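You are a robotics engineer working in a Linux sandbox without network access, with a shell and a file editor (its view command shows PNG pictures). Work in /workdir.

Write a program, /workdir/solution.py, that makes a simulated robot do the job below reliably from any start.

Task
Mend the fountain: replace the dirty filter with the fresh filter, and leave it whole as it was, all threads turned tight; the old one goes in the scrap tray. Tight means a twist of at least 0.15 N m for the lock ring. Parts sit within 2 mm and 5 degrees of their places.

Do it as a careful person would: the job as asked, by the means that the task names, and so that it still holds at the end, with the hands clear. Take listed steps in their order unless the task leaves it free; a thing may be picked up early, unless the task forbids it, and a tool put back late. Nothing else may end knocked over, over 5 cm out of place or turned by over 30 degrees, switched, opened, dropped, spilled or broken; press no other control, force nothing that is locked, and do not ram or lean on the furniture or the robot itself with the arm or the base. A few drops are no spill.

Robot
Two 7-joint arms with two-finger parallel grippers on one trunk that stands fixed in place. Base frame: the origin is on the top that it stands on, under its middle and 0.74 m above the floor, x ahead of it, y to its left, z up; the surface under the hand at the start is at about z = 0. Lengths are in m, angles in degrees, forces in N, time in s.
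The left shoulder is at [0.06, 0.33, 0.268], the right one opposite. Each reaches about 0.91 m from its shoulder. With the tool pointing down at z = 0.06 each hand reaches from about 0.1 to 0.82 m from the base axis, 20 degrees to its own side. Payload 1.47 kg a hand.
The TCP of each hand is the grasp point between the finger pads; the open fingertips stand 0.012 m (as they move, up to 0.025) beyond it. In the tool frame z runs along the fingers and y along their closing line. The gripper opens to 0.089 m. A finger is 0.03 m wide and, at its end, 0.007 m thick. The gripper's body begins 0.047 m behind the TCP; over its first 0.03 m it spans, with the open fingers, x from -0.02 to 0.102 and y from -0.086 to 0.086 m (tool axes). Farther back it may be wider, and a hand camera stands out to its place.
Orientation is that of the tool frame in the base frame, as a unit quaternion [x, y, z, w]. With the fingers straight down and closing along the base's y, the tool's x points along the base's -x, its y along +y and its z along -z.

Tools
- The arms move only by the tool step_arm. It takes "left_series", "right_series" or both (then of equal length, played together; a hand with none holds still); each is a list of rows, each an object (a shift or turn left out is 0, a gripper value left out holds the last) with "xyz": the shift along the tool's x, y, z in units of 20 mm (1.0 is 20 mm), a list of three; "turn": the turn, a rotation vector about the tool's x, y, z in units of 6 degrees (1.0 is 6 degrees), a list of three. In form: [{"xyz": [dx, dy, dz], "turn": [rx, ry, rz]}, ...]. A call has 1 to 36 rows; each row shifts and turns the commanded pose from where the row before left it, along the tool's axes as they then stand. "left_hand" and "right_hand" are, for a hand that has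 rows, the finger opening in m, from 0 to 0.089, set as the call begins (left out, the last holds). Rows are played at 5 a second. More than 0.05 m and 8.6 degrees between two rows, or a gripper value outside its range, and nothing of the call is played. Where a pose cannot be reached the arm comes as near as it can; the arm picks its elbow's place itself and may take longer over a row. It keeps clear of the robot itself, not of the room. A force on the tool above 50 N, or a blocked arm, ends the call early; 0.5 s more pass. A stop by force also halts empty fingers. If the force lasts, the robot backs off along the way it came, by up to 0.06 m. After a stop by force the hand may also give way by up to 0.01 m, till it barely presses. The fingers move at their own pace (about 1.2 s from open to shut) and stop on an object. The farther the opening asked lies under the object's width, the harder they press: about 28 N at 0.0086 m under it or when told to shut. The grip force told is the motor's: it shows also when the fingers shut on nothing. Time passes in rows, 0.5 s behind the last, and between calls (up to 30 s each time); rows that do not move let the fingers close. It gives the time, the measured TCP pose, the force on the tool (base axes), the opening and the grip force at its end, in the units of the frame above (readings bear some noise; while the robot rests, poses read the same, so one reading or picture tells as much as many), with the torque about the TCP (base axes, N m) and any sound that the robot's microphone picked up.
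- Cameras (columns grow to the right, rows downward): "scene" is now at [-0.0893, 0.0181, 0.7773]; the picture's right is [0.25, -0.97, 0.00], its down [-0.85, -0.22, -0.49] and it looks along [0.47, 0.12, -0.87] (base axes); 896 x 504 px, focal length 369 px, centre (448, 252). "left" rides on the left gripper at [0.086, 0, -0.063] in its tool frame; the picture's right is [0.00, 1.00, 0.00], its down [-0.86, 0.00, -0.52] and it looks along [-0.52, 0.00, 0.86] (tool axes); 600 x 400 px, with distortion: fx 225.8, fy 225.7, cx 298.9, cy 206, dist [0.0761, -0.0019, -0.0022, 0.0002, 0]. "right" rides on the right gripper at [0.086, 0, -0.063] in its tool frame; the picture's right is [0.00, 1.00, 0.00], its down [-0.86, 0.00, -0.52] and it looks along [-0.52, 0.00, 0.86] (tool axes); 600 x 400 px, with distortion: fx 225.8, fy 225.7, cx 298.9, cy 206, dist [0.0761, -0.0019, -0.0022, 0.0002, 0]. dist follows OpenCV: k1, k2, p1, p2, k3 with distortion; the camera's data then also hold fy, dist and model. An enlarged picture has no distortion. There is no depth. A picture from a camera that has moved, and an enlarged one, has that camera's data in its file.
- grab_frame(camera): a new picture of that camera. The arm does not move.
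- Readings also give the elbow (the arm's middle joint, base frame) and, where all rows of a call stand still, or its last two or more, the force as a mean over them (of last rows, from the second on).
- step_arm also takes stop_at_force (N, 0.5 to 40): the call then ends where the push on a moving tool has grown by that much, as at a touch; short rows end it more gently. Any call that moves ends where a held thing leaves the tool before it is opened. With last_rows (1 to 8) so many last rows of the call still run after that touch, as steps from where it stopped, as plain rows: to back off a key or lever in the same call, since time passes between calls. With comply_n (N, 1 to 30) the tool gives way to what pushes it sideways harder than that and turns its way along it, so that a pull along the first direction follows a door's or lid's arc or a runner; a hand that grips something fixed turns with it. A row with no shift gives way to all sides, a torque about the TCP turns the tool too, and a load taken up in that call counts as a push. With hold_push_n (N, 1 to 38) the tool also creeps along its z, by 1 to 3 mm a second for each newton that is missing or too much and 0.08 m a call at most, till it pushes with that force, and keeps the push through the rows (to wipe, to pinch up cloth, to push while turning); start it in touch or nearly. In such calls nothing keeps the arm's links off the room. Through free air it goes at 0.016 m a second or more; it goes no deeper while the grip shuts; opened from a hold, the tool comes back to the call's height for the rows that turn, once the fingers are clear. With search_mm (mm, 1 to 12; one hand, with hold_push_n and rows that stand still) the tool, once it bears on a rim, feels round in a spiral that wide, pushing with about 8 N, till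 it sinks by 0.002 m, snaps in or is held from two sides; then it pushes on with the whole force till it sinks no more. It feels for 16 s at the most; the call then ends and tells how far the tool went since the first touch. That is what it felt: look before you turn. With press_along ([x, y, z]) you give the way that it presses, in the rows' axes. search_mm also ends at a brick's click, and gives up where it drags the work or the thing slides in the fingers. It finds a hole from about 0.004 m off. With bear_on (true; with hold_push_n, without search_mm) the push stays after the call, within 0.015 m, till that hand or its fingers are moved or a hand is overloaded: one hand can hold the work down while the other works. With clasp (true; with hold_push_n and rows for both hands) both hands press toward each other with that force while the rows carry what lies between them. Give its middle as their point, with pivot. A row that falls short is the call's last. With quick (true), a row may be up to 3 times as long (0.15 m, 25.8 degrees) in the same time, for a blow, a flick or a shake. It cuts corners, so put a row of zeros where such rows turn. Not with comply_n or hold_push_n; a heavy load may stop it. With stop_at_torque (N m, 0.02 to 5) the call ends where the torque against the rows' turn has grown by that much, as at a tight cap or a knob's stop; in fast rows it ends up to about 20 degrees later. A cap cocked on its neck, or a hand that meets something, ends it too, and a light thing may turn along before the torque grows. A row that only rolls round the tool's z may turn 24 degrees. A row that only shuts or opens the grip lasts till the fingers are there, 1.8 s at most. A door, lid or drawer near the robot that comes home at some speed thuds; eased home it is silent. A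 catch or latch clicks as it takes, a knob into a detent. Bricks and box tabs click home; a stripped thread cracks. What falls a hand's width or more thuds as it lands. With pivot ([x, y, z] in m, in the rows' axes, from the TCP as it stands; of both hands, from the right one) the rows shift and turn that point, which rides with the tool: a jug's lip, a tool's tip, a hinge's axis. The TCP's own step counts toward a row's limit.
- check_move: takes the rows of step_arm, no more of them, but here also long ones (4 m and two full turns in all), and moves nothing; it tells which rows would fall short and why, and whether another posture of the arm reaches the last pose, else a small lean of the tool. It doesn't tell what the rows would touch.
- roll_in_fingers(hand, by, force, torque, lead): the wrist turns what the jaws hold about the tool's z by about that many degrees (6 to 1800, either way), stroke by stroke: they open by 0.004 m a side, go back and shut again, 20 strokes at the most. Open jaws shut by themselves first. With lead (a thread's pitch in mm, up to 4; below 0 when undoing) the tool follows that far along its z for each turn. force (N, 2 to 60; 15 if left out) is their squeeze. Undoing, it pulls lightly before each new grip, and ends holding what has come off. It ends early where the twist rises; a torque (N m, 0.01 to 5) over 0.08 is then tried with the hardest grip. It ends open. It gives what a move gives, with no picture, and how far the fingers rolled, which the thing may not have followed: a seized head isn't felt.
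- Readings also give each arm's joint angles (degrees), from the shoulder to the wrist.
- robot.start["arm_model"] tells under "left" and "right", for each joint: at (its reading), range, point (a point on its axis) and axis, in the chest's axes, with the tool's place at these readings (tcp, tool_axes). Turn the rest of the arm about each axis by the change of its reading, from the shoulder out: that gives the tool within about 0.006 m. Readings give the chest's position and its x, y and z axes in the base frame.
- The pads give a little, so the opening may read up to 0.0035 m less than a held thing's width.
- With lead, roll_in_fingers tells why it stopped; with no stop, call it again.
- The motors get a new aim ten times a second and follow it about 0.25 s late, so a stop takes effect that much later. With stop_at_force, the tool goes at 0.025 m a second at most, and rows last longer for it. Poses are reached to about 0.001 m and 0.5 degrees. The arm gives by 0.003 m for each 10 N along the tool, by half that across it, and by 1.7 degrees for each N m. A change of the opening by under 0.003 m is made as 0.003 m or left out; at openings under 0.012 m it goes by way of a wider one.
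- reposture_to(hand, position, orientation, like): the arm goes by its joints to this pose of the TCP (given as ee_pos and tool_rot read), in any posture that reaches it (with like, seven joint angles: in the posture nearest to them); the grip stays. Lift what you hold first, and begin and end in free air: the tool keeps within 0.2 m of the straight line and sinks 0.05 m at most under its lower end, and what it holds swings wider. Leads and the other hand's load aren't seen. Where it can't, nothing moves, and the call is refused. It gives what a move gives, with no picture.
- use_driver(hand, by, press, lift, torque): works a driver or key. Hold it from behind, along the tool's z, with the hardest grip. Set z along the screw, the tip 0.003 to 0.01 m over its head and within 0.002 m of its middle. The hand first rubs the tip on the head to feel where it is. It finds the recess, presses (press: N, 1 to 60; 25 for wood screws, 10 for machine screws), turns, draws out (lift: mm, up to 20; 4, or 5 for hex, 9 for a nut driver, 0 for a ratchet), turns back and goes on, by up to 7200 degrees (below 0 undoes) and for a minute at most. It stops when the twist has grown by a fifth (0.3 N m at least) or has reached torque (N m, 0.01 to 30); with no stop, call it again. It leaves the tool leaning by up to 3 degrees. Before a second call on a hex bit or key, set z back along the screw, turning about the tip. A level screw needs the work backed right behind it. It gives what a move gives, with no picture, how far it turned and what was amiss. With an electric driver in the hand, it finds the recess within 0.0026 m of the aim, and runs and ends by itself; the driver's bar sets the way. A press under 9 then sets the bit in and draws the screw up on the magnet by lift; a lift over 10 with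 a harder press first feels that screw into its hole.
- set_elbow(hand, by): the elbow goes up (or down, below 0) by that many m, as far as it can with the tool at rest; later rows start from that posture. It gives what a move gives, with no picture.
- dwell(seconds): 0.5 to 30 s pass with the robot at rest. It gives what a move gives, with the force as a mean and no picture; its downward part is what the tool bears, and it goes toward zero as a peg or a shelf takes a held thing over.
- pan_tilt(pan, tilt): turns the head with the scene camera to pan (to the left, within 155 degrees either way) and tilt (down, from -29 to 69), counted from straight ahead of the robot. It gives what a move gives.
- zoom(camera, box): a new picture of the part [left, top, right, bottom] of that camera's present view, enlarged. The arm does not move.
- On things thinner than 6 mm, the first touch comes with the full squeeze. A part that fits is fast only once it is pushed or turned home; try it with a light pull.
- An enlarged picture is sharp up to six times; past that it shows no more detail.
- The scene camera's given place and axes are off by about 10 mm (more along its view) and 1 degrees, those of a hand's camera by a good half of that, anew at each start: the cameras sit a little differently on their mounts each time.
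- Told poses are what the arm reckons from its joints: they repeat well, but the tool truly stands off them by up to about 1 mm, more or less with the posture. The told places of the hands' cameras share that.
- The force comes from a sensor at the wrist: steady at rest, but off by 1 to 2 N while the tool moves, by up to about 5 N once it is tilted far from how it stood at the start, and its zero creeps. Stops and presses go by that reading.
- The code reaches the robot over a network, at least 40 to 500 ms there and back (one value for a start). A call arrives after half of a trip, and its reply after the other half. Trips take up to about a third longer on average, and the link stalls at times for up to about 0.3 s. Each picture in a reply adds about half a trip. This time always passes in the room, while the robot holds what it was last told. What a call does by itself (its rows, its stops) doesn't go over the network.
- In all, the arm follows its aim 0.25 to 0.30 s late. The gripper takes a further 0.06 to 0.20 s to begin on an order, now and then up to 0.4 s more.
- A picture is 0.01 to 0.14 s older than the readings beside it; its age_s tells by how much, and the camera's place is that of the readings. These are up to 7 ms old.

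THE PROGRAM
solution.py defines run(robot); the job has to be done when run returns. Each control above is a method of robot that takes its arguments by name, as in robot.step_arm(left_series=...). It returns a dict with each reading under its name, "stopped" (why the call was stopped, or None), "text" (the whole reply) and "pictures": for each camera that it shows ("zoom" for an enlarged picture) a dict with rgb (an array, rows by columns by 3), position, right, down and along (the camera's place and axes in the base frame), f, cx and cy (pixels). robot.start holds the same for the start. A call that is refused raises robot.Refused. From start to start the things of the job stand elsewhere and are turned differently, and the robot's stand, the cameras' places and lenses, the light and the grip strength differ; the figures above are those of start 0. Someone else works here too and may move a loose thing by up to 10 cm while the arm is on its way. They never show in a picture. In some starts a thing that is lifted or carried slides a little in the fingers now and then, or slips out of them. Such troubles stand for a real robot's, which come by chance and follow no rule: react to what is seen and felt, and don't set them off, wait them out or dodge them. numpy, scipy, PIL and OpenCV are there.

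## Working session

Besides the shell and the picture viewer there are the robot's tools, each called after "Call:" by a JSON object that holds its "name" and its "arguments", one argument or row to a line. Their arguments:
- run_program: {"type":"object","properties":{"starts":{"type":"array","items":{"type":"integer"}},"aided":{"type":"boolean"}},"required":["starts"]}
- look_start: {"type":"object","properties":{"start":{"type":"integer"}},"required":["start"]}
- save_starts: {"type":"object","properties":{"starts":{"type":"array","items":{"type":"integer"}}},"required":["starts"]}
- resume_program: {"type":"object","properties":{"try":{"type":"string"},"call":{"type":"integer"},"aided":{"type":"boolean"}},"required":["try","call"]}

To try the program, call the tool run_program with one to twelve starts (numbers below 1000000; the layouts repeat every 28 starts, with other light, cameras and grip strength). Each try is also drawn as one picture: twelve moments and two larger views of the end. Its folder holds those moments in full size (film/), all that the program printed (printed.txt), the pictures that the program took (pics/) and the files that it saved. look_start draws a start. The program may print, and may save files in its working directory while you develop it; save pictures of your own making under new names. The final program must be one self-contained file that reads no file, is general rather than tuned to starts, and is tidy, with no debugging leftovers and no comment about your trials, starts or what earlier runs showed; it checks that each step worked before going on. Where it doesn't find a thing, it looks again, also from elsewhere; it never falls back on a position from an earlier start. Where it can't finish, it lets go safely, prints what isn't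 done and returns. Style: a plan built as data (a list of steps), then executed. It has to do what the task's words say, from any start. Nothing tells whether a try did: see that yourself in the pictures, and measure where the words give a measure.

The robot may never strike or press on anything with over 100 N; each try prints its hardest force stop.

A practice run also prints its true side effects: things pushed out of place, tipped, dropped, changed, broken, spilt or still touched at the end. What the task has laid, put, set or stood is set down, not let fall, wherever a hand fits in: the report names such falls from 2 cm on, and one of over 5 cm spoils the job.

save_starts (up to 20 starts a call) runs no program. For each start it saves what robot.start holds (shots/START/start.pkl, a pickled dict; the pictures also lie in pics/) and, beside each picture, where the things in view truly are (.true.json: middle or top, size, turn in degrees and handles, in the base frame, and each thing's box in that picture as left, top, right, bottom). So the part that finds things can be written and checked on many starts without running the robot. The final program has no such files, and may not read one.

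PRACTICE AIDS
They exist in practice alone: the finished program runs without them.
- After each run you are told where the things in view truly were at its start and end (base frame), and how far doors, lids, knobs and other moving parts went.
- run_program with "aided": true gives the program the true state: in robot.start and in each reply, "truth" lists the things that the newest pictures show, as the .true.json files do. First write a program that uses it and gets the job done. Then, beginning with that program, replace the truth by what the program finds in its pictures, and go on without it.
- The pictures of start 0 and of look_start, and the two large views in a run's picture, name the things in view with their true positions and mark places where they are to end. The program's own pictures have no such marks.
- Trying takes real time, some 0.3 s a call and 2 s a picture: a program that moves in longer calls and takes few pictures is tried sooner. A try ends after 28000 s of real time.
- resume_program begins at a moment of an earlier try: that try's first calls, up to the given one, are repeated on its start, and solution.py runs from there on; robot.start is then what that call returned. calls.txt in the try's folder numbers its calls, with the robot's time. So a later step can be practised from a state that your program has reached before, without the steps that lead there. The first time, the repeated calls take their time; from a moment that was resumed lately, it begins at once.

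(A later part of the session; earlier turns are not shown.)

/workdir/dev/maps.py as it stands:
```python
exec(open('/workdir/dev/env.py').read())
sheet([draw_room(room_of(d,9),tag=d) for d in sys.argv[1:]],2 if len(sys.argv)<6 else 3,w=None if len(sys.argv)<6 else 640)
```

```bash
cd /workdir && cat src/f_arm.py src/h_choice.py
```

```text
# ---------------------------------------------------------------- the arms

SHUT_TIP = 0.025
WRIST = 0.247           # behind the TCP
WRIST_OFFSET = 0.076    # of the forearm's end from the tool's axis
UPPER_ARM = 0.298
FOREARM = 0.351
EASY_POSTURE = [0, -20, 0, 115, 0, 60, 0]
# The gripper's body and its camera as balls in the tool frame: x, y, z and radius.
HAND = [(0, 0, -0.115, 0.05), (0, 0, -0.18, 0.055), (0, 0, -WRIST, 0.06),
        (0.05, 0, -0.085, 0.03), (0.092, 0, -0.075, 0.028)]


class Rig:
    """The robot with its newest readings and all that it has heard."""

    def __init__(self, robot):
        self.robot, self.readings, self.heard = robot, dict(robot.start), ""

    def call(self, control, **arguments):
        try:
            reply = getattr(self.robot, control)(**arguments)
        except self.robot.Refused as refusal:
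            raise Trouble(f"the robot refused {control}: {refusal}") from refusal
        self.readings.update(reply)
        self.heard += str(reply.get("heard") or "")
        return reply

    def heard_after(self, later, earlier):
        return self.heard.rfind(later) > self.heard.rfind(earlier)


class Arm:
    def __init__(self, rig, room, name, side):
        self.rig, self.room, self.name, self.side = rig, room, name, side
        self.shoulder = SHOULDER * (1, side, 1)
        self.aim = self.pose
        self.camera = Camera(rig, name, self)
        self.load = None        # the thing in the fingers
        self.grip = None        # the tool's pose in that thing's frame
        self.put_aside = []     # the things that it had to set down again
        self.tried = []         # the tool poses that it has made for in the present step
        self.way_back = []
        self.other = None

    def read(self, reading):
        return np.array(self.rig.readings[f"{self.name}_{reading}"])

    @property
    def pose(self):
        pose = shift(*self.read("ee_pos"))
        pose[:3, :3] = Rotation.from_quat(self.read("tool_rot")).as_matrix()
        return pose

    @property
    def opening(self):
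        return float(self.read("width"))

    @property
    def twisted(self):
        """Whether the shoulder or the wrist has turned over into a posture in which the arm reaches less."""
        _, _, swivel, _, roll, bend, _ = self.read("joint angles")
        return abs(swivel) > 100 or (abs(roll) > 90 and bend < -20)

    @property
    def load_pose(self):
        return self.pose @ inverse(self.grip)

    def wrists(self, tools):
        return tools[..., :3, 3] - WRIST * tools[..., :3, 2] - self.shoulder

    def winds(self, tools):
        """About how far the last joint is turned."""
        return wrap(heading_of(tools) - bearing(self.wrists(tools)) - 180)

    def strain(self, tools):
        """A cost that grows as the arm gets stretched, folded, wound up or close to the other arm's base."""
        wrists = self.wrists(tools)
        out = length(wrists[..., :2])
        stretch = (np.hypot(out - WRIST_OFFSET, wrists[..., 2]) - 0.39) / 0.25
        wind = np.abs(self.winds(tools)) / 165
        nearest = np.min([apart(tools @ shift(*point), shift(*self.other.shoulder))
                          for point in ((0, 0, 0), (0, 0, -WRIST), (0.09, 0, -0.07))], 0)
        cost = 2 * stretch ** 6 + 2 * wind ** 6 + 0.2 * wind ** 2 + crowding(nearest - 0.13, 0.13)
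        return np.where((stretch < 1) & (wind < 1) & (out > 0.14), cost, np.inf)

    def balls(self, tools, opening):
        """The centres and radii of balls that make up the hand and its load."""
        balls, half = list(HAND), opening / 2
        for side in (1, -1):
            balls += [(0, side * half, 0.012, 0.016), (0, side * (half + 0.012), -0.02, 0.02),
                      (0, side * (half + 0.02), -0.06, 0.026)]
        if self.load:
            balls += [(*point, 0.006) for point in carry(inverse(self.grip), self.load.shape.faces * (1, 1, 0))]
        balls = np.array(balls)
        return np.einsum("...ij,nj->...ni", tools[..., :3, :3], balls[:, :3]) + tools[..., None, :3, 3], balls[:, 3]

    def forearms(self, tools):
        """Points along the forearm, with the elbow up."""
        wrists, axes = self.wrists(tools), tools[..., :3, 2]
        ends = wrists - WRIST_OFFSET * unit(np.cross(axes, np.cross(level(wrists), axes)))
        span = length(ends)[..., None]
        along = ((UPPER_ARM ** 2 - FOREARM ** 2 + span ** 2) / (2 * span)).clip(-UPPER_ARM, UPPER_ARM)
        upward = unit(np.cross(ends, np.cross((0, 0, 1), ends)))
        elbows = along * unit(ends) + np.sqrt(UPPER_ARM ** 2 - along ** 2) * upward
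        return self.shoulder + np.linspace(elbows, ends, 6, axis=-2)

    def clearance(self, tools, opening, ignored=()):
        centres, radii = self.balls(tools, opening)
        forearms = self.forearms(tools)
        forearm_gaps = np.minimum(self.room.clutter_gaps(forearms), forearms[..., 2] - self.room.table) - 0.045
        table_gaps = 2 * (centres[..., 2] - radii - self.room.table)[..., :len(HAND)]
        return np.concatenate([self.room.gaps(centres, ignored) - radii, forearm_gaps, table_gaps], -1).min(-1)

    def room_from_other(self, tools, opening, other_tool):
        centres, radii = self.balls(tools, opening)
        other_centres, other_radii = self.other.balls(other_tool, self.other.opening)
        return (length(centres[..., None, :] - other_centres) - radii[:, None] - other_radii).min((-1, -2))

    def arc(self, goal, height, out, long_way):
        """A way round the shoulder, above a height and within a distance, that keeps the last joint in its range."""
        def polar(tool, wind):
            place = tool[:3, 3] - self.shoulder
            swing = bearing(place) + wrap(bearing(self.wrists(tool)) - bearing(place))
            heading = swing + 180 + wind + wrap(self.winds(tool) - wind)
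            lean = turn_of(turn(z=-heading) @ tool @ turn(y=180))
            return np.array([length(place[:2]), bearing(place), tool[2, 3], heading, *lean])

        first, last = polar(self.aim, self.side * self.read("joint angles")[6]), polar(goal, 0.0)
        if (abs(last[1] - first[1]) > 180) != long_way:
            last[[1, 3]] -= 360 * np.sign(last[1] - first[1])
        count = int(max(np.abs(last - first) / (1, 20, 1, 45, 20, 20, 20))) + 2
        return [shift(*self.shoulder[:2]) @ shift(*around(min(radius, out), angle, max(z, height)))
                @ turn(z=heading) @ turn(*lean) @ turn(y=180)
                for radius, angle, z, heading, *lean in np.linspace(first, last, count)] + [goal]

    def routes(self, goal, opening):
        """Free ways to a pose: the best that swings wide, that draws the hand in, and that goes the long way round."""
        for out, long_way in ((0.9, False), (0.36, False), (0.36, True)):
            routes = []
            for height in (0.0, 0.13, 0.17, 0.21, 0.25, 0.30, 0.35):
                route = self.arc(goal, height, out, long_way)
                tools = np.array([self.aim] + strides([self.aim] + route, 0.015))
                gaps = np.minimum(self.clearance(tools, opening), self.room_from_other(tools, opening, self.other.pose))
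                allowance = max(0.0, 0.02 - min(gaps[0], gaps[-1]))
                routes.append((height + crowding(gaps.min() + allowance, 0.03), route))
            cost, route = min(routes, key=first_of)
            if cost < np.inf:
                yield route

    def rows(self, poses):
        changes = [inverse(start) @ end for start, end in zip([self.aim] + poses, poses)]
        return {f"{self.name}_series": [{"xyz": (change[:3, 3] / 0.02).tolist(),
                                         "turn": (turn_of(change) / 6).tolist()} for change in changes]}

    def can_follow(self, poses):
        text = ""
        with suppress(Trouble):
            text = self.rig.call("check_move", **self.rows(poses))["text"]
        if "every row is in reach" not in text: LOG("  check", self.name, poses[-1][:3, 3], round(heading_of(poses[-1])), len(poses), text[:260])  #DEV
        return "every row is in reach" in text

    def call(self, control, **arguments):
        """Run a control that moves the arm, and notice when the load is gone."""
        reply = self.rig.call(control, **arguments)
        self.aim = self.pose
        if self.load and self.opening < self.load.width - 0.006:
            lost, self.load = self.load, None
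            self.room.lose(lost, self.load_pose)
            raise Trouble(f"the {lost.name} slipped out of the fingers")
        return reply

    def play(self, path, opening=None, **options):
        """Follow a path of short strides. Tells whether a touch stopped it."""
        if opening is not None:
            options[f"{self.name}_hand"] = opening
        for first in range(0, len(path), 36):
            part = path[first:first + 36]
            reply = self.call("step_arm", **self.rows(part), **options)
            if reply["stopped"] or "out of reach" in reply["text"]:
                return True
            if "hold_push_n" not in options:
                self.aim = part[-1]
        return False

    def move(self, poses, opening=None, pace=0.028):
        """Go through poses in free air."""
        if self.play(strides([self.aim] + poses, pace), opening) or length((self.pose - self.aim)[:3, 3]) > 0.012:
            self.aim = self.pose
            raise Trouble(f"the {self.name} arm did not get through")
        off = inverse(self.aim) @ self.pose
        self.aim = nudged(self.aim, [*500 * off[:3, 3], *turn_of(off) / 2])

    def travel(self, goal, opening=None, then=()):
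        """Go to a pose by a free way, if one leads there and on through further poses. Tells whether it did."""
        if opening is None and np.allclose(self.aim, goal, atol=0.01):
            return True
        for route in self.routes(goal, self.opening if opening is None else opening):
            if self.can_follow(route + list(then)):
                self.tried += then[:1]
                self.way_back = route[::-1] + [self.aim]
                leg = 4 if all(tilt_of(tool) > 130 for tool in route) else 1
                for first in range(0, len(route), leg):
                    self.move(route[first:first + leg], opening)
                    self.raise_elbow()
                return True
        return False

    def raise_elbow(self):
        if self.read("elbow")[2] < self.forearms(self.pose)[0, 2] - 0.025:
            self.call("set_elbow", hand=self.name, by=0.2)

    def settle(self, goal):
        """Go to a nearby pose as exactly as the arm can."""
        for _ in range(3):
            self.move([goal], pace=0.008)
            if apart(self.pose, goal) < 0.0007:
                return

    def feel(self, goal, beyond=0.0, force=4.0):
        """Go straight to a pose, slowly at the end, and so much farther. Tells whether it touched something."""
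        way = (goal - self.aim)[:3, 3]
        near, end = shift(*-min(0.004, length(way)) * unit(way)) @ goal, shift(*beyond * unit(way)) @ goal
        return self.play(strides([self.aim, near], 0.005, 2.0) + strides([near, end], 0.0012), stop_at_force=force)

    def set_fingers(self, opening):
        self.play([self.aim], opening)

    def back_off(self, rise):
        """Go straight up, also where leaving a touch ends the first call."""
        goal = shift(z=rise) @ self.aim
        if self.play(strides([self.aim, goal], 0.006)):
            self.move([goal], pace=0.006)
        self.aim = self.pose

    def lookout(self, angle, out=0.36):
        """A pose high beside the shoulder from which the camera looks down on the table."""
        return shift(*self.shoulder + around(out, self.side * angle, 0.13)) @ pointing(self.side * angle + 180, -25)

    def retreat(self, goal):
        """Go to a pose, if need be after going back some of the way that the hand came."""
        while not self.travel(goal):
            if not self.way_back or not self.can_follow(self.way_back[:3]):
                raise Trouble(f"the {self.name} arm finds no way to the side")
            self.move(self.way_back[:3])
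            del self.way_back[:3]

    def stand_by(self):
        """Get out of the other arm's way, and turn the shoulder right away from a fountain that stands next to it."""
        aside = self.lookout(55, 0.48)
        if self.twisted:
            with suppress(Trouble):
                self.retreat(aside)
        if self.twisted and self.pose[2, 3] > self.room.table + TALLEST + 0.05:
            self.call("reposture_to", hand=self.name, position=aside[:3, 3].tolist(), like=EASY_POSTURE,
                      orientation=Rotation.from_matrix(aside[:3, :3]).as_quat().tolist())
        cramped = BASIN in self.room.poses and apart(self.room.poses[BASIN], shift(*self.shoulder)) < 0.185
        self.retreat(self.lookout(130, 0.55) if cramped else aside)


# ---------------------------------------------------------------- choosing how to hold and where to put

FORK = 0.056            # the fingers' opening under the fountain's edge
LAST_RESORT = 6         # the cost of a way that is taken only where no better one is left
WHEELED = 0.13          # how far the fountain has to go to come clear of a filter
# In the petal ring's frame: the fingertips astride the cap, with their low corner between two petals.
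PRYING = turns(60) @ turn(z=30) @ shift(0.017, 0, 0.002) @ pointing(0, -45) @ shift(0.015, 0, -SHUT_TIP)


def alike(tools, other, leeway=0.4):
    return (apart(tools, other) < 0.05) & (length((tools - other)[..., :3, 1]) < leeway)


def varied(options, count=10):
    """The cheapest of the options (cost, arm, tool pose, ...), leaving out those much like a cheaper one."""
    chosen = []
    for cost, arm, tool, *rest in sorted(options, key=first_of):
        if cost == np.inf or len(chosen) == count:
            break
        if not any(arm is other and alike(tool, like) for other, like, *_ in chosen):
            chosen.append((arm, tool, *rest))
    return chosen


def rise(room, thing, pose):
    """The lift that takes a thing clear of where it is."""
    if BASIN in room.under(pose):
        return shift(z=room.table + POST_TIP + 0.025 + thing.dip(pose) - pose[2, 3])
    return shift(z=0.045 + 0.7 * thing.radius)


def effort(arm, thing, pose, tools):
    """The costs of tool poses at which the hand has a thing at about a pose. What has failed twice gets dearer."""
    hovers, opening = rise(arm.room, thing, pose) @ tools, thing.opening(pose)
    ignored = [thing] + arm.room.under(pose)
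    gaps = np.minimum(arm.clearance(tools, opening, ignored), arm.clearance(hovers, opening, ignored))
    tightness = np.minimum(crowding(gaps, 0.04), 2 * LAST_RESORT + crowding(gaps + 0.01, 0.01))
    repeats = np.maximum(sum(alike(tools, tried, 0.8) for tried in arm.tried) - 1, 0)
    return np.maximum(arm.strain(tools), arm.strain(hovers)) + tightness + 3 * (1 + tools[..., 2, 2]) + 2 * repeats


def placings(arm, thing, grip, places):
    """The ways to put down a thing, as cost, arm, tool pose and thing's pose.

    Unless it is held from above, it is laid on its side in such a way that it can be taken again,
    or stood on its skirt's edge so that it tips upright."""
    on_side, tilt = grip[2, 2] > -0.2, 75 if thing.skirt else 90
    landing = thing.lying(turn(*tilt * level(np.cross(grip[:3, 2], (0, 0, -1))))) if on_side else np.eye(4)
    for place in places:
        poses = place.pose @ turns(place.period or 15) @ landing
        costs = place.cost + effort(arm, thing, place.pose, poses @ grip)
        if on_side and not thing.skirt:
            costs += effort(arm, thing, place.pose, poses @ thing.grips(landing)[0])
        yield from zip(costs, repeat(arm), poses @ grip, poses)


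def holds(arms, thing, pose, grip_sets, places):
    """The arms and tool poses with which a thing can be taken to one of the places, the easiest first."""
    options = []
    for arm, grips in product(arms, grip_sets):
        kinds = max(1, len(grips) * places[0].period // 360)
        ends = [min(map(first_of, placings(arm, thing, grip, places))) for grip in grips[:kinds]]
        costs = effort(arm, thing, pose, pose @ grips) + np.resize(ends, len(grips)) + 2 * apart(arm.aim, pose)
        costs += LAST_RESORT * ((grips is not grip_sets[0]) + arm.put_aside.count(thing))
        options += zip(costs, repeat(arm), pose @ grips)
    LOG("  holds", thing.name, [(arm.name[0], round(float(cost), 1), round(heading_of(grip))) for cost, arm, grip in sorted(options, key=first_of)[:1]], sum(o[0] < np.inf for o in options))  #DEV
    return varied(options)


def parking(room, arms, thing):
    """Free places for a thing that leave the best one for the dish."""
    if thing is DISH or DISH not in room.stack:
        return room.spots(thing)
    options = chain.from_iterable(placings(arm, DISH, DISH.grips()[0][0], room.spots(DISH)) for arm in arms)
    return room.spots(thing, kept=[min(options, key=first_of)[-1]])


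def wheelings(room, arms):
    """The arms and tool poses with the fingertips before the raised edge of the fountain, the easiest first."""
    basin, fountain, options = room.poses[BASIN], [BASIN, POST, *STACK], []
    for arm, angle in product(arms, range(-15, 16, 5)):
        start = shift(*basin[:2, 3], room.table) @ turn(z=bearing(basin[:3, 2]) + angle)
        places = np.array([start, shift(*(WHEELED + 0.03) * level(basin[:3, 2])) @ start])
        tools = places @ shift(-0.1, 0, 0.027) @ pointing(0, 30) @ shift(0.015, 0, -0.022)
        gap = min(*arm.clearance(tools, FORK, fountain), *room.gaps(places[:, :3, 3], fountain) - 0.06)
        options.append((arm.strain(tools).max() + crowding(gap, 0.04) + (angle / 10) ** 2, arm, tools[0]))
    LOG("  wheelings", [round(float(o[0]), 1) for o in options])  #DEV
    return varied(options)
```

```bash
cd /workdir && cat src/i_job.py; cat build.sh
```

```text
# ---------------------------------------------------------------- the job

TWIST = 0.25            # N m; the lock ring is tight from 0.15 on
STROKE = 120            # of the wrist on the lock ring
ON_RIM = 1.8            # the fountain's tilt from which on it stands on a filter's rim
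ON_HUB = 6              # and on its hub
PUSHES = (20, 28, 36)   # N; tried one after the other on the nozzle cap


class Job:
    def __init__(self, robot):
        self.rig, self.room = Rig(robot), Room()
        left, right = self.arms = Arm(self.rig, self.room, "left", 1), Arm(self.rig, self.room, "right", -1)
        left.other, right.other = right, left
        self.watch = Watch(self.rig, self.room, self.arms)

    # Taking

    def approach(self, thing, options, lift, opening):
        """Bring a hand over the first tool pose of the options that it can get to. Gives that option."""
        twists = (0, -STROKE / 2, STROKE / 2) if thing is RING and RING in self.room.stack else (0,)
        for arm, tool in options:
            arm.other.stand_by()
            if arm.twisted:
                arm.stand_by()
            if arm.travel(lift @ tool, opening, then=[tool @ turn(z=angle) for angle in twists]):
                return arm, tool
        raise Trouble(f"no hand can get at the {thing.name}")

    def reach_for(self, thing, places, grips=Thing.grips):
        """Bring an open hand over a thing and look at it. Gives the arm and the tool pose that holds the thing."""
        for _ in range(4):
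            if self.room.pose_of(thing) is None:
                self.watch.search(thing)
            guess = self.room.pose_of(thing)
            grip_sets = grips(thing, guess)[:1] if thing in self.room.stack else grips(thing, guess)
            options = holds(self.arms, thing, guess, grip_sets, places)
            arm, tool = self.approach(thing, options, rise(self.room, thing, guess), thing.opening(guess))
            if thing in self.room.stack:
                self.watch.measure_on_post(arm, thing)
                self.room.turns.setdefault(thing.seat, yaw_of(self.room.stack[thing]))
            elif not self.watch.measure(arm.camera, thing, guess):
                self.watch.search(thing, arm)
                continue
            pose = self.room.pose_of(thing)
            angle, nearest = min(((length(turn_of(inverse(tool) @ option)), option)
                                  for option in pose @ np.concatenate(grips(thing, pose))), key=first_of)
            if angle < 25:
                return arm, nearest
        raise Trouble(f"the {thing.name} does not stay where it is seen")

    def seize(self, arm, thing, tool):
        behind = tool @ shift(z=-0.04)
        arm.settle(shift(z=arm.aim[2, 3] - behind[2, 3]) @ behind)
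        if arm.feel(tool, force=5.0) and arm.pose[2, 3] > tool[2, 3] + 0.003:
            raise Trouble(f"something is in the way of the {thing.name}")
        if apart(arm.pose, tool) > 0.001:
            arm.settle(tool)
        arm.set_fingers(0.0)
        LOG("  seized", arm.opening, ((arm.pose - tool)[:3, 3] * 1000).round(1), arm.read("contact_force"))  #DEV
        if abs(arm.opening - thing.span(self.room.pose_of(thing))) > 0.004:
            raise Trouble(f"the fingers missed the {thing.name}")
        arm.load, arm.grip = thing, inverse(self.room.pose_of(thing)) @ arm.pose

    def pick_up(self, thing, places):
        """Take a thing from the post or the table, with a hand that can bring it to one of the places."""
        for arm in self.arms:
            if arm.load is thing:
                return arm
        if thing is CAP and CAP in self.room.stack and not self.rig.heard_after("pop", "snap"):
            self.pry_cap()
        arm, tool = self.reach_for(thing, places)
        top = (rise(self.room, thing, self.room.pose_of(thing)) @ tool)[2, 3]
        self.seize(arm, thing, tool)
        if thing is RING and RING in self.room.stack:
            self.unscrew(arm, tool)
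        if arm.feel(shift(z=top - arm.aim[2, 3]) @ arm.aim, force=11.0):
            raise Trouble(f"the {thing.name} does not come free")
        self.room.forget(thing)
        arm.other.stand_by()
        return arm

    def pry_cap(self):
        """Lever the cap loose, with one corner of the fingertips holding it and the other bearing on the petals."""
        arm, tool = self.reach_for(PETALS, self.room.seat(PETALS), lambda *_: [PRYING])
        arm.set_fingers(CAP.width + 0.01)
        arm.settle(shift(z=arm.aim[2, 3] - tool[2, 3]) @ tool)
        if not arm.feel(tool, beyond=0.005, force=2.0) or arm.pose[2, 3] > tool[2, 3] + 0.003:
            raise Trouble("the petals are not felt where they are seen")
        arm.set_fingers(0.0)
        start, pops = arm.aim, self.rig.heard.count("pop")
        pivot = carry(start, (-0.015, 0, SHUT_TIP)) + (0, 0, 0.02)
        for angle in (3, 6, 9, 12, 15):
            arm.play(strides([arm.aim, about(pivot, turn(*angle * start[:3, 1])) @ start], 0.0015, 1.0))
            if self.rig.heard.count("pop") > pops:
                break
        LOG("  pried", angle, arm.opening, ((start - tool)[:3, 3] * 1000).round(1))  #DEV
        arm.play(strides([arm.aim, start], 0.0015, 1.5))
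        arm.set_fingers(CAP.width + GAPE)
        arm.back_off(0.05)

    def screw(self, arm, tool, way, strokes=16, **options):
        """Turn the lock ring in strokes to both sides of the tool pose, and end there. Tells why they stopped."""
        def face(angle):
            arm.move([shift(z=arm.aim[2, 3] - tool[2, 3]) @ tool @ turn(z=angle)])

        for _ in range(strokes):
            arm.set_fingers(RING.width + 0.012)
            face(-way * STROKE / 2)
            arm.settle(shift(*(tool - arm.aim)[:2, 3]) @ arm.aim)
            reply = arm.call("roll_in_fingers", hand=arm.name, by=way * STROKE, lead=way * PITCH, **options)
            if reply["stopped"]:
                break
        LOG("  rolled", _, reply["stopped"], reply.get("fingers rolled"), ((arm.pose - tool)[:3, 3] * 1000).round(1), arm.opening)  #DEV
        face(0)
        return reply["stopped"] or ""

    def unscrew(self, arm, tool):
        """Turn the lock ring till it comes off, or just once round where it stands at the thread's end already."""
        end = RING.seat + PROUD[RING]
        if self.room.stack[RING][2, 3] > end - 0.001:
            self.screw(arm, tool, -1, 360 // STROKE)
        elif "come off" not in self.screw(arm, tool, -1):
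            raise Trouble("the lock ring does not come off")
        self.room.stack[RING] = shift(z=end)
        arm.set_fingers(0.0)

    # Getting the fountain off a thing

    def wheel_fountain(self):
        """Lift the fountain's raised edge on the fingers and push it ahead like a barrow."""
        arm, tool = self.approach(BASIN, wheelings(self.room, self.arms), shift(z=0.12), FORK)
        ahead = level(tool[:3, 2])
        if arm.feel(tool) or not arm.feel(shift(*0.015 * ahead) @ tool, beyond=0.03, force=3.0):
            raise Trouble("the fountain's edge is not felt where it is seen")
        LOG("  edge", (arm.pose - tool)[:3, 3] @ ahead)  #DEV
        ways = 0.024 * ahead, WHEELED * level(self.room.poses[BASIN][:3, 2])
        arm.move([shift(*way + (0, 0, 0.018)) @ arm.aim for way in ways], pace=0.002)
        arm.feel(shift(z=-0.026) @ arm.aim, force=16.0)
        arm.feel(shift(*-0.035 * ahead) @ arm.aim, force=16.0)
        arm.back_off(0.2)
        self.watch.search_fountain(arm)

    def draw_out(self, thing):
        """Drag a thing from under the fountain's raised edge, tipped so that the fountain slides off it."""
        basin = self.room.poses[BASIN]
        self.room.poses[thing] = shift(*-0.115 * level(basin[:3, 2])) @ upright(basin, self.room.table)
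        self.room.explain(thing)
        arm, tool = self.reach_for(thing, self.room.spots(thing))
        self.seize(arm, thing, tool)
        way = [shift(*-out * level(tool[:3, 2]) + (0, 0, up)) @ arm.aim
               for out, up in ((0, 0), (0, 0.016), (0.06, 0.016), (0.065, 0.001))]
        arm.play(strides(way, 0.002), stop_at_force=20)
        self.room.poses[thing] = upright(arm.load_pose, self.room.table)
        self.let_go(arm)
        arm.back_off(0.12)
        self.watch.search_fountain(arm)

    # Putting

    def bring(self, arm, places):
        """Carry the load to above the easiest of the places. Gives the pose that it is to have there."""
        arm.other.stand_by()
        for _, tool, pose in varied(placings(arm, arm.load, arm.grip, places)):
            if arm.travel(rise(self.room, arm.load, pose) @ tool, then=[tool]):
                return pose
        raise Trouble(f"no way is free for the {arm.load.name}")

    def let_go(self, arm):
        thing, pose, arm.load = arm.load, arm.load_pose, None
        arm.set_fingers(thing.width + GAPE if arm.opening < thing.width + GAPE else WIDE_OPEN)
        arm.move([rise(self.room, thing, pose) @ arm.aim], pace=0.012)

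    def set_down(self, arm, pose):
        thing = arm.load
        self.watch.measure_load(arm)
        arm.move([shift(z=0.035) @ pose @ arm.grip], pace=0.012)
        touched = arm.feel(pose @ arm.grip, beyond=0.008, force=3.0)
        LOG("  set down", touched, ((arm.load_pose - pose)[:3, 3] * 1000).round(1), pose[:3, 3])  #DEV
        if not touched or arm.load_pose[2, 3] > pose[2, 3] + 0.005:
            raise Trouble(f"the {thing.name} does not come to rest where it should")
        self.let_go(arm)
        if not self.watch.measure(arm.camera, thing, pose):
            self.room.lose(thing, pose)
            raise Trouble(f"the {thing.name} is not seen where it was put")

    def lower(self, arm, rest):
        """Slide the load down the post to just above a height, feeling for the way where it catches."""
        for _ in range(5):
            caught = arm.feel(shift(z=rest + 0.002 - arm.load_pose[2, 3]) @ arm.aim)
            LOG("  lowered", caught, round((arm.load_pose[2, 3] - rest) * 1000, 1), arm.read("contact_force"))  #DEV
            if caught:
                self.watch.measure_load(arm)
            if arm.load_pose[2, 3] < rest + 0.004:
                return
            arm.play([arm.aim] * 3, hold_push_n=3, search_mm=4, press_along=(-arm.aim[2, :3]).tolist())
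        raise Trouble(f"the {arm.load.name} does not go down the post")

    # The steps of the plan

    def survey(self):
        self.watch.survey()

    def calibrate(self):
        self.watch.calibrate()

    def free(self, thing):
        if tilt_of(self.room.poses[BASIN]) > ON_HUB:
            self.wheel_fountain()
        if ON_HUB > tilt_of(self.room.poses[BASIN]) > ON_RIM:
            self.draw_out(thing)
        if tilt_of(self.room.poses[BASIN]) > ON_RIM:
            raise Trouble("the fountain does not stand level")
        self.room.poses[BASIN] = upright(self.room.poses[BASIN], self.room.table)

    def find(self, thing):
        if thing not in self.room.poses:
            self.watch.find(thing)

    def park(self, thing):
        """Stand a thing upright on a free place. One that has tipped over comes up a quarter turn at a time."""
        for _ in range(4):
            places = parking(self.room, self.arms, thing)
            arm = self.pick_up(thing, places)
            self.set_down(arm, self.bring(arm, places))
            if tilt_of(self.room.poses[thing]) < 45:
                return self.room.fallen.discard(thing)
        raise Trouble(f"the {thing.name} does not come upright")

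    def scrap(self, thing):
        self.find(TRAY)
        arm = self.pick_up(thing, self.room.in_tray())
        self.bring(arm, self.room.in_tray())
        if not self.watch.measure(arm.camera, TRAY, self.room.poses[TRAY]):
            self.watch.search(TRAY, arm)
        self.set_down(arm, self.bring(arm, self.room.in_tray()))

    def put_on(self, thing):
        """String a thing on the post, turned as it was at first."""
        if thing in self.room.fallen and thing not in self.room.stack:
            self.park(thing)
        arm = self.pick_up(thing, self.room.seat(thing))
        seat = inverse(self.room.poses[BASIN]) @ self.bring(arm, self.room.seat(thing)) @ shift(z=PROUD.get(thing, 0))
        view = self.watch.measure_load(arm, self.watch.fountain_outline(0.0))
        if thing is not DISH:
            self.watch.measure_fountain(view)
        pose = self.room.poses[BASIN] @ seat
        arm.settle(shift(z=POST_TIP + 0.008 - seat[2, 3]) @ pose @ arm.grip)
        self.lower(arm, pose[2, 3])
        self.let_go(arm)
        self.room.stack[thing] = seat
        if self.watch.measure_on_post(arm, thing) > PROUD.get(thing, 0) + 0.0025:
            raise Trouble(f"the {thing.name} stands proud of its seat")
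        if thing.period and abs(wrap(yaw_of(self.room.stack[thing]) - yaw_of(seat), thing.period)) > 4:
            raise Trouble(f"the {thing.name} is not turned as it was")

    def tighten(self, thing):
        if thing not in self.room.stack:
            self.put_on(thing)
        arm, tool = self.reach_for(thing, self.room.seat(thing))
        self.seize(arm, thing, tool)
        stopped = self.screw(arm, tool, 1, torque=TWIST)
        self.let_go(arm)
        if self.watch.measure_on_post(arm, thing) > 0.0015 or "torque asked for" not in stopped:
            raise Trouble(f"the {thing.name} is not tight on its seat")

    def press_home(self, thing):
        if thing not in self.room.stack:
            self.put_on(thing)
        arm, tool = self.reach_for(thing, self.room.seat(thing))
        top = shift(z=self.room.pose_of(thing)[2, 3] + thing.height + SHUT_TIP - tool[2, 3]) @ tool
        arm.set_fingers(0.0)
        arm.settle(shift(z=0.01) @ top)
        for force in PUSHES:
            arm.feel(shift(z=min(top[2, 3] - arm.aim[2, 3], -0.001)) @ arm.aim, beyond=0.025, force=force)
            LOG("  pressed", force, self.rig.heard, ((arm.pose - top)[:3, 3] * 1000).round(1), arm.read("contact_force"), self.rig.readings["stopped"])  #DEV
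            if self.rig.heard_after("snap", "pop"):
                break
        else:
            raise Trouble(f"the {thing.name} does not snap home")
        arm.back_off(0.03)
        arm.set_fingers(thing.width + GAPE)
        self.room.stack[thing] = shift(z=thing.seat)
        if self.watch.measure_on_post(arm, thing) > 0.002:
            raise Trouble(f"the {thing.name} stands proud of its seat")

    def withdraw(self):
        for arm in self.arms:
            arm.stand_by()

    # Getting out of trouble

    def recover(self):
        """Take the hands up and away from the work. Only a thing that has come free stays in the fingers."""
        for arm in self.arms:
            arm.camera.wide()  #DEV
            if arm.load and self.room.pose_of(arm.load) is not None:
                arm.load = None
            height = self.room.table + (0.25 if BASIN in self.room.under(arm.pose) else 0.12) - arm.pose[2, 3]
            if height > 0:
                if not arm.load and arm.opening > 0.003:
                    arm.set_fingers(min(arm.opening + 0.012, WIDE_OPEN))
                arm.back_off(height)
            if arm.twisted:
                arm.stand_by()

    def empty_hands(self):
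        for arm in self.arms:
            if arm.load:
                arm.put_aside.append(arm.load)
                self.set_down(arm, self.bring(arm, parking(self.room, self.arms, arm.load)))

    def attempt(self, step):
        """Do a step, and try it again where it goes wrong, at last from the beginning. Tells whether it is done."""
        for arm in self.arms:
            arm.tried.clear()
        for count in range(ATTEMPTS):
            try:
                step.action(self, *step.things)
                return True
            except Trouble as trouble:
                print(f"{step.title}: {trouble}")
                LOG("TROUBLE", f"[{PROXY.n}]", trouble, self.rig.heard)  #DEV
                with suppress(Trouble):
                    self.recover()
                    if count >= 2:
                        self.empty_hands()
        return False

    def give_up(self):
        for action in (self.empty_hands, self.withdraw):
            with suppress(Trouble):
                action()


# ---------------------------------------------------------------- the plan

class Step(NamedTuple):
    title: str
    action: Callable
    things: list = []


ATTEMPTS = 6
PLAN = [
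    Step("survey the table", Job.survey),
    Step("calibrate the cameras", Job.calibrate),
    Step("find the scrap tray", Job.find, [TRAY]),
    Step("free the fresh filter if the fountain stands on it", Job.free, [FRESH_FILTER]),
    Step("find the fresh filter", Job.find, [FRESH_FILTER]),
    Step("pull off the nozzle cap", Job.park, [CAP]),
    Step("take off the petal ring", Job.park, [PETALS]),
    Step("take off the flower stem", Job.park, [STEM]),
    Step("unscrew the lock ring", Job.park, [RING]),
    Step("take off the drinking dish", Job.park, [DISH]),
    Step("put the dirty filter in the scrap tray", Job.scrap, [DIRTY_FILTER]),
    Step("put in the fresh filter", Job.put_on, [FRESH_FILTER]),
    Step("put back the drinking dish", Job.put_on, [DISH]),
    Step("put back the lock ring", Job.put_on, [RING]),
    Step("tighten the lock ring", Job.tighten, [RING]),
    Step("put back the flower stem", Job.put_on, [STEM]),
    Step("put back the petal ring", Job.put_on, [PETALS]),
    Step("put back the nozzle cap", Job.put_on, [CAP]),
    Step("press the nozzle cap home", Job.press_home, [CAP]),
    Step("take the hands clear", Job.withdraw),
]


def run(robot):
    job = Job(robot)
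    for index, step in enumerate(PLAN):
        STEP(job, index)  #DEV
        if not job.attempt(step):
            job.give_up()
            print("Not done:", "; ".join(step.title for step in PLAN[index:]))
            return
    print("The fountain is whole again with the fresh filter, and the dirty one lies in the scrap tray.")
#!/bin/bash
# ./build.sh dev|final
cd /workdir
if [ "$1" = final ]; then cat src/*.py | grep -v '#DEV$' > solution.py; python3 dev/lint.py solution.py all; else cat src/*.py dev/proxy.py > solution.py; python3 dev/lint.py solution.py; fi
python3 -c "import os; os.chdir('/tmp'); exec(open('/workdir/solution.py').read())" && wc -l solution.py
```

```bash
cd /workdir && cat dev/env.py dev/ed.py dev/cast.py; wc -l dev/off.py dev/col.py dev/col2.py dev/hue.py dev/maps.py; cat dev/off.py dev/col2.py dev/hue.py; ls runs | tail -30; ls shots | wc -l
```

```text
import glob as _g
LOG=print
for _f in sorted(_g.glob('/workdir/src/*.py')): exec(compile(open(_f).read(),_f,'exec'))
exec(open('/workdir/dev/off.py').read())
def view_of(r,err=np.eye(4)):
    h=r['cam']; p=picture(r)
    return View(p,type('C',(),dict(error=err,name=h))(),[] if h=='scene' else [Group([fingers(r['state'][h+'_width'])],tool_of(r['state'],h))])
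def big(v,S,P,k=2,im=None,col=(255,0,0)):
    if im is None: im=cv2.resize(v.rgb.astype(np.uint8),None,fx=k,fy=k,interpolation=cv2.INTER_CUBIC)
    return dots(im,(v.project(v.edges(S,P)[0])+0.5)*k-0.5,col)
def truth0(s):
    T={}
    for c in('scene','left','right'): T.update({t['name']:t for t in json.load(open(f'/workdir/shots/{s%28}/pics/000_{c}.true.json'))['things']})
    return T
THINGS={t.name:t for t in STACK+[FRESH_FILTER,BASIN,TRAY]}
def room_of(run,index):
    S=pickle.load(open(run+'/snaps.pkl','rb')); s=S[min(index,max(S))][1]; r=Room()
    r.table,r.turns,r.heights=s['table'],s['turns'],s['heights']*LAYER
    r.poses={THINGS[k]:v for k,v in s['poses'].items()}; r.stack={THINGS[k]:v for k,v in s['stack'].items()}
    return r
def errs_of(run):
    S=pickle.load(open(run+'/snaps.pkl','rb')); return dict(zip(('scene','left','right'),[c[3] for c in S[max(S)][1]['cams']]))
def draw_room(r,k=4,tag=''):
    H=r.heights[::-1,::-1]; im=cv2.cvtColor(cv2.resize((255-H/TALLEST*200-(H>0)*30).astype(np.uint8),None,fx=k,fy=k,interpolation=cv2.INTER_NEAREST),cv2.COLOR_GRAY2RGB)
    px=lambda x,y:(int((0.945-y)*100*k),int((0.845-x)*100*k))
    for th,(x,y,rad,top) in list(r.pillars())+[(None,p) for p in ROBOT_PILLARS]:
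        cv2.circle(im,px(x,y),int(rad*100*k),(255,0,0) if th else (0,0,255),1)
        if th and th is not POST and th not in r.stack: cv2.putText(im,th.name.split()[-1][:3],px(x,y),0,.4,(0,120,0))
    cv2.putText(im,tag,(5,20),0,.6,(255,255,0)); return im
def fake_job(run,index,n):
    room=room_of(run,index); rec=pickle.load(open(run+'/rec.pkl','rb'))
    pic=dict(f=1,cx=0,cy=0,rgb=np.zeros((2,2,3)),right=[1,0,0],down=[0,1,0],along=[0,0,1],position=[0,0,0])
    rob=type('R',(),dict(start=dict(rec[n]['state'],pictures={k:pic for k in('scene','left','right')})))()
    job=Job(rob); job.room.__dict__.update(room.__dict__); return job,rec
def sub(f,a,b,n=1):
    p='/workdir/src/'+f; s=open(p).read()
    assert s.count(a)>=1,('missing',f,a[:60])
    assert n!=1 or s.count(a)==1,('many',f,a[:60])
    open(p,'w').write(s.replace(a,b))
def span(f,a,b,new):
    p='/workdir/src/'+f; s=open(p).read(); i=s.index(a); j=s.index(b,i+1) if b else len(s)
    open(p,'w').write(s[:i]+new+s[j:])
exec(open('/workdir/dev/env.py').read())
import re
def starts():
    D={}
    for d in sorted(glob.glob('/workdir/runs/*_start*'))+glob.glob('/workdir/shots/*'):
        if os.path.exists(d+'/pics/000_left.png'): D[int(re.search(r'(\d+)$',d)[1])]=d
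    return D
def hues(rgb):
    r,g,b=np.moveaxis(rgb.astype(float)+4,-1,0); return np.stack([np.log(r/g),np.log(g/b),g],-1)
if __name__=='__main__':
    D=starts(); print(len(D))
    ims=np.array([np.array(Image.open(d+f'/pics/000_{c}.png').convert('RGB')) for d in D.values() for c in('left','right')])
    H=hues(ims[:, ::2, ::2]); sd=H[...,0].std(0)
    sheet([ims.mean(0).astype(np.uint8),cv2.resize(np.repeat((sd*800).clip(0,255).astype(np.uint8)[...,None],3,2),None,fx=2,fy=2),np.array([np.array(Image.open(d+f'/pics/000_scene.png').convert('RGB')) for d in D.values()]).mean(0).astype(np.uint8)],3,w=500)
  28 dev/off.py
  20 dev/col.py
  22 dev/col2.py
  19 dev/hue.py
   2 dev/maps.py
  91 total
import sys,pickle,glob,json,os
from PIL import Image
np.set_printoptions(precision=2,suppress=True,linewidth=170)
MOUNT=np.eye(4); MOUNT[:3]=np.transpose([[0,1,0],[-0.8563,0,-0.5165],[-0.5165,0,0.8563],[0.086,0,-0.063]])
def tool_of(st,h):
    T=shift(*st[h+'_ee_pos']);T[:3,:3]=Rotation.from_quat(st[h+'_tool_rot']).as_matrix();return T
def load(run):
    rec=pickle.load(open(run+'/rec.pkl','rb')); files=sorted([f for f in glob.glob(run+'/pics/*.png') if not os.path.basename(f).startswith('000')],key=lambda f:int(os.path.basename(f).split('_')[0]))
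    rr=[r for r in rec[1:] if r['pics']]; out=[]
    for r,f in zip(rr,files[-len(rr):]):
        p=dict(list(r['pics'].values())[0]); out.append(dict(r,file=f,pic=p,cam=r['kw'].get('camera','scene'),T={t['name']:t for t in r['truth'] or []}))
    return out
def picture(r):
    return dict(r['pic'],rgb=np.array(Image.open(r['file']).convert('RGB')))
def picfile(f):
    return dict(json.load(open(f[:-4]+'.json')),rgb=np.array(Image.open(f).convert('RGB')))
def sheet(ims,cols=3,out='/workdir/dev/m.jpg',w=None):
    if w: ims=[cv2.resize(i,(w,int(i.shape[0]*w/i.shape[1])),interpolation=cv2.INTER_AREA) for i in ims]
    H=max(i.shape[0] for i in ims);W=max(i.shape[1] for i in ims); S=np.zeros((H*((len(ims)+cols-1)//cols),W*cols,3),np.uint8)
    for k,i in enumerate(ims): S[k//cols*H:k//cols*H+i.shape[0],k%cols*W:k%cols*W+i.shape[1]]=i
    Image.fromarray(S).save(out,quality=92,subsampling=0)
def dots(im,px,col=(255,0,0)):
    for u,v in px: cv2.circle(im,(int(round(u)),int(round(v))),1,col,-1)
    return im

def big(v,S,P,k=2,blockers=()):
    im=cv2.resize(v.rgb,None,fx=k,fy=k,interpolation=cv2.INTER_CUBIC)
    return dots(im,(v.project(visible_edges(v,S,P,blockers)[0])+0.5)*k-0.5)
exec(open('/workdir/dev/env.py').read())
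out={}
for d in sys.argv[1:]:
    err=errs_of(d); white={}
    for r in load(d):
        if r['name']!='zoom': continue
        v=None
        for th in STACK+[FRESH_FILTER,TRAY]:
            t=r['T'].get(th.name)
            if not t or t['tilt']>5: continue
            b=r['T'].get('fountain basin'); c=np.array(t['centre'])
            if th is not DISH and th in STACK+[FRESH_FILTER] and any(n!=th.name and 'centre' in u and 'basin' not in n and length((np.array(u['centre'])-c)[:2])<.01 and u['centre'][2]>c[2] for n,u in r['T'].items()): continue
            v=v or view_of(r,err[r['cam']]); g=shift(*c-(0,0,th.height/2))@turn(z=t['yaw'])
            P=carry(g,th.shape.faces); ok=v.behind(th.shape,g).shows(P)
            if ok.mean()<.5 or np.abs(v.project(c)/v.rgb.shape[1::-1]-.5).max()>.25: continue
            px=v.project(P[ok]); rgb=np.median([sample(v.rgb[...,k],px) for k in range(3)],1)+4
            m=np.array([np.log(rgb[0]/rgb[1]),np.log(rgb[1]/rgb[2]),np.log(rgb[1])])
            if th is DISH and r['n']<55: white.setdefault(r['cam'],[]).append(m)
            if r['cam'] in white: out.setdefault(th.name,[]).append([*m,*(m-np.median(white[r['cam']],0))])
for k,v in out.items():
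    v=np.array(v); v[:,2]=np.exp(v[:,2]); v[:,5]=np.exp(v[:,5])*200
    print(k,len(v),*[np.percentile(v[:,i],[0,5,50,95,100]).round(2 if i%3<2 else 0).tolist() for i in range(6)],sep='\n   ' if 0 else ' ')
exec(open('/workdir/dev/env.py').read())
import re
from multiprocessing import Pool
def one(run):
    out=[]
    try: R={r['n']:r for r in load(run)}; E=errs_of(run if pickle.load(open(run+'/snaps.pkl','rb')) else 'runs/035_start15')
    except Exception as e: return out
    log=re.sub(r'\n\s+vs truth\s*',' || ',open(run+'/log.txt').read())
    for m in re.finditer(r'(measure|on post) (\w+ \w+) .*\[(\d+)\]\n',log):
        r=R.get(int(m[3])); th=THINGS[m[2]]
        if not r or th.name not in r['T'] or r['T'][th.name]['tilt']>3: continue
        t=r['T'][th.name]; v=view_of(r,E[r['cam']]); P=shift(*t['centre'])@turn(z=t['yaw'])@shift(z=-th.height/2)
        pts=carry(P,th.shape.faces); s=v.shows(pts)
        if s.mean()<.7: continue
        px=v.project(pts[s]); out.append((th.name,m[1],run[5:],r['n'],sample(v.mask(th.colour)*1.,px).mean(),*[np.median(sample(h,px)) for h in v.hues()]))
    return out
with Pool(4) as p: D=sum(p.map(one,sys.argv[1:]),[])
for k in sorted({d[:2] for d in D}):
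    L=[d for d in D if d[:2]==k]; A=np.array([d[4:] for d in L]); print(k,len(A),'share',np.percentile(A[:,0],[0,5,50]),*[f"| {A[:,i].min():.2f} {A[:,i].max():.2f} in {THINGS[k[0]].colour[i-1]}" for i in(1,2,3)],L[A[:,0].argmin()][2:4])
052_start93
052_start95
052_start96
052_start98
052_start99
053_start101
053_start104
053_start106
053_start107
053_start108
053_start109
053_start111
053_start112
053_start113
053_start138
053_start82
053_start98
054_start108
055_start1008
055_start1009
055_start1010
055_start1011
055_start1012
055_start1013
055_start1014
055_start1015
055_start1016
055_start1017
055_start1018
055_start1019
68
```

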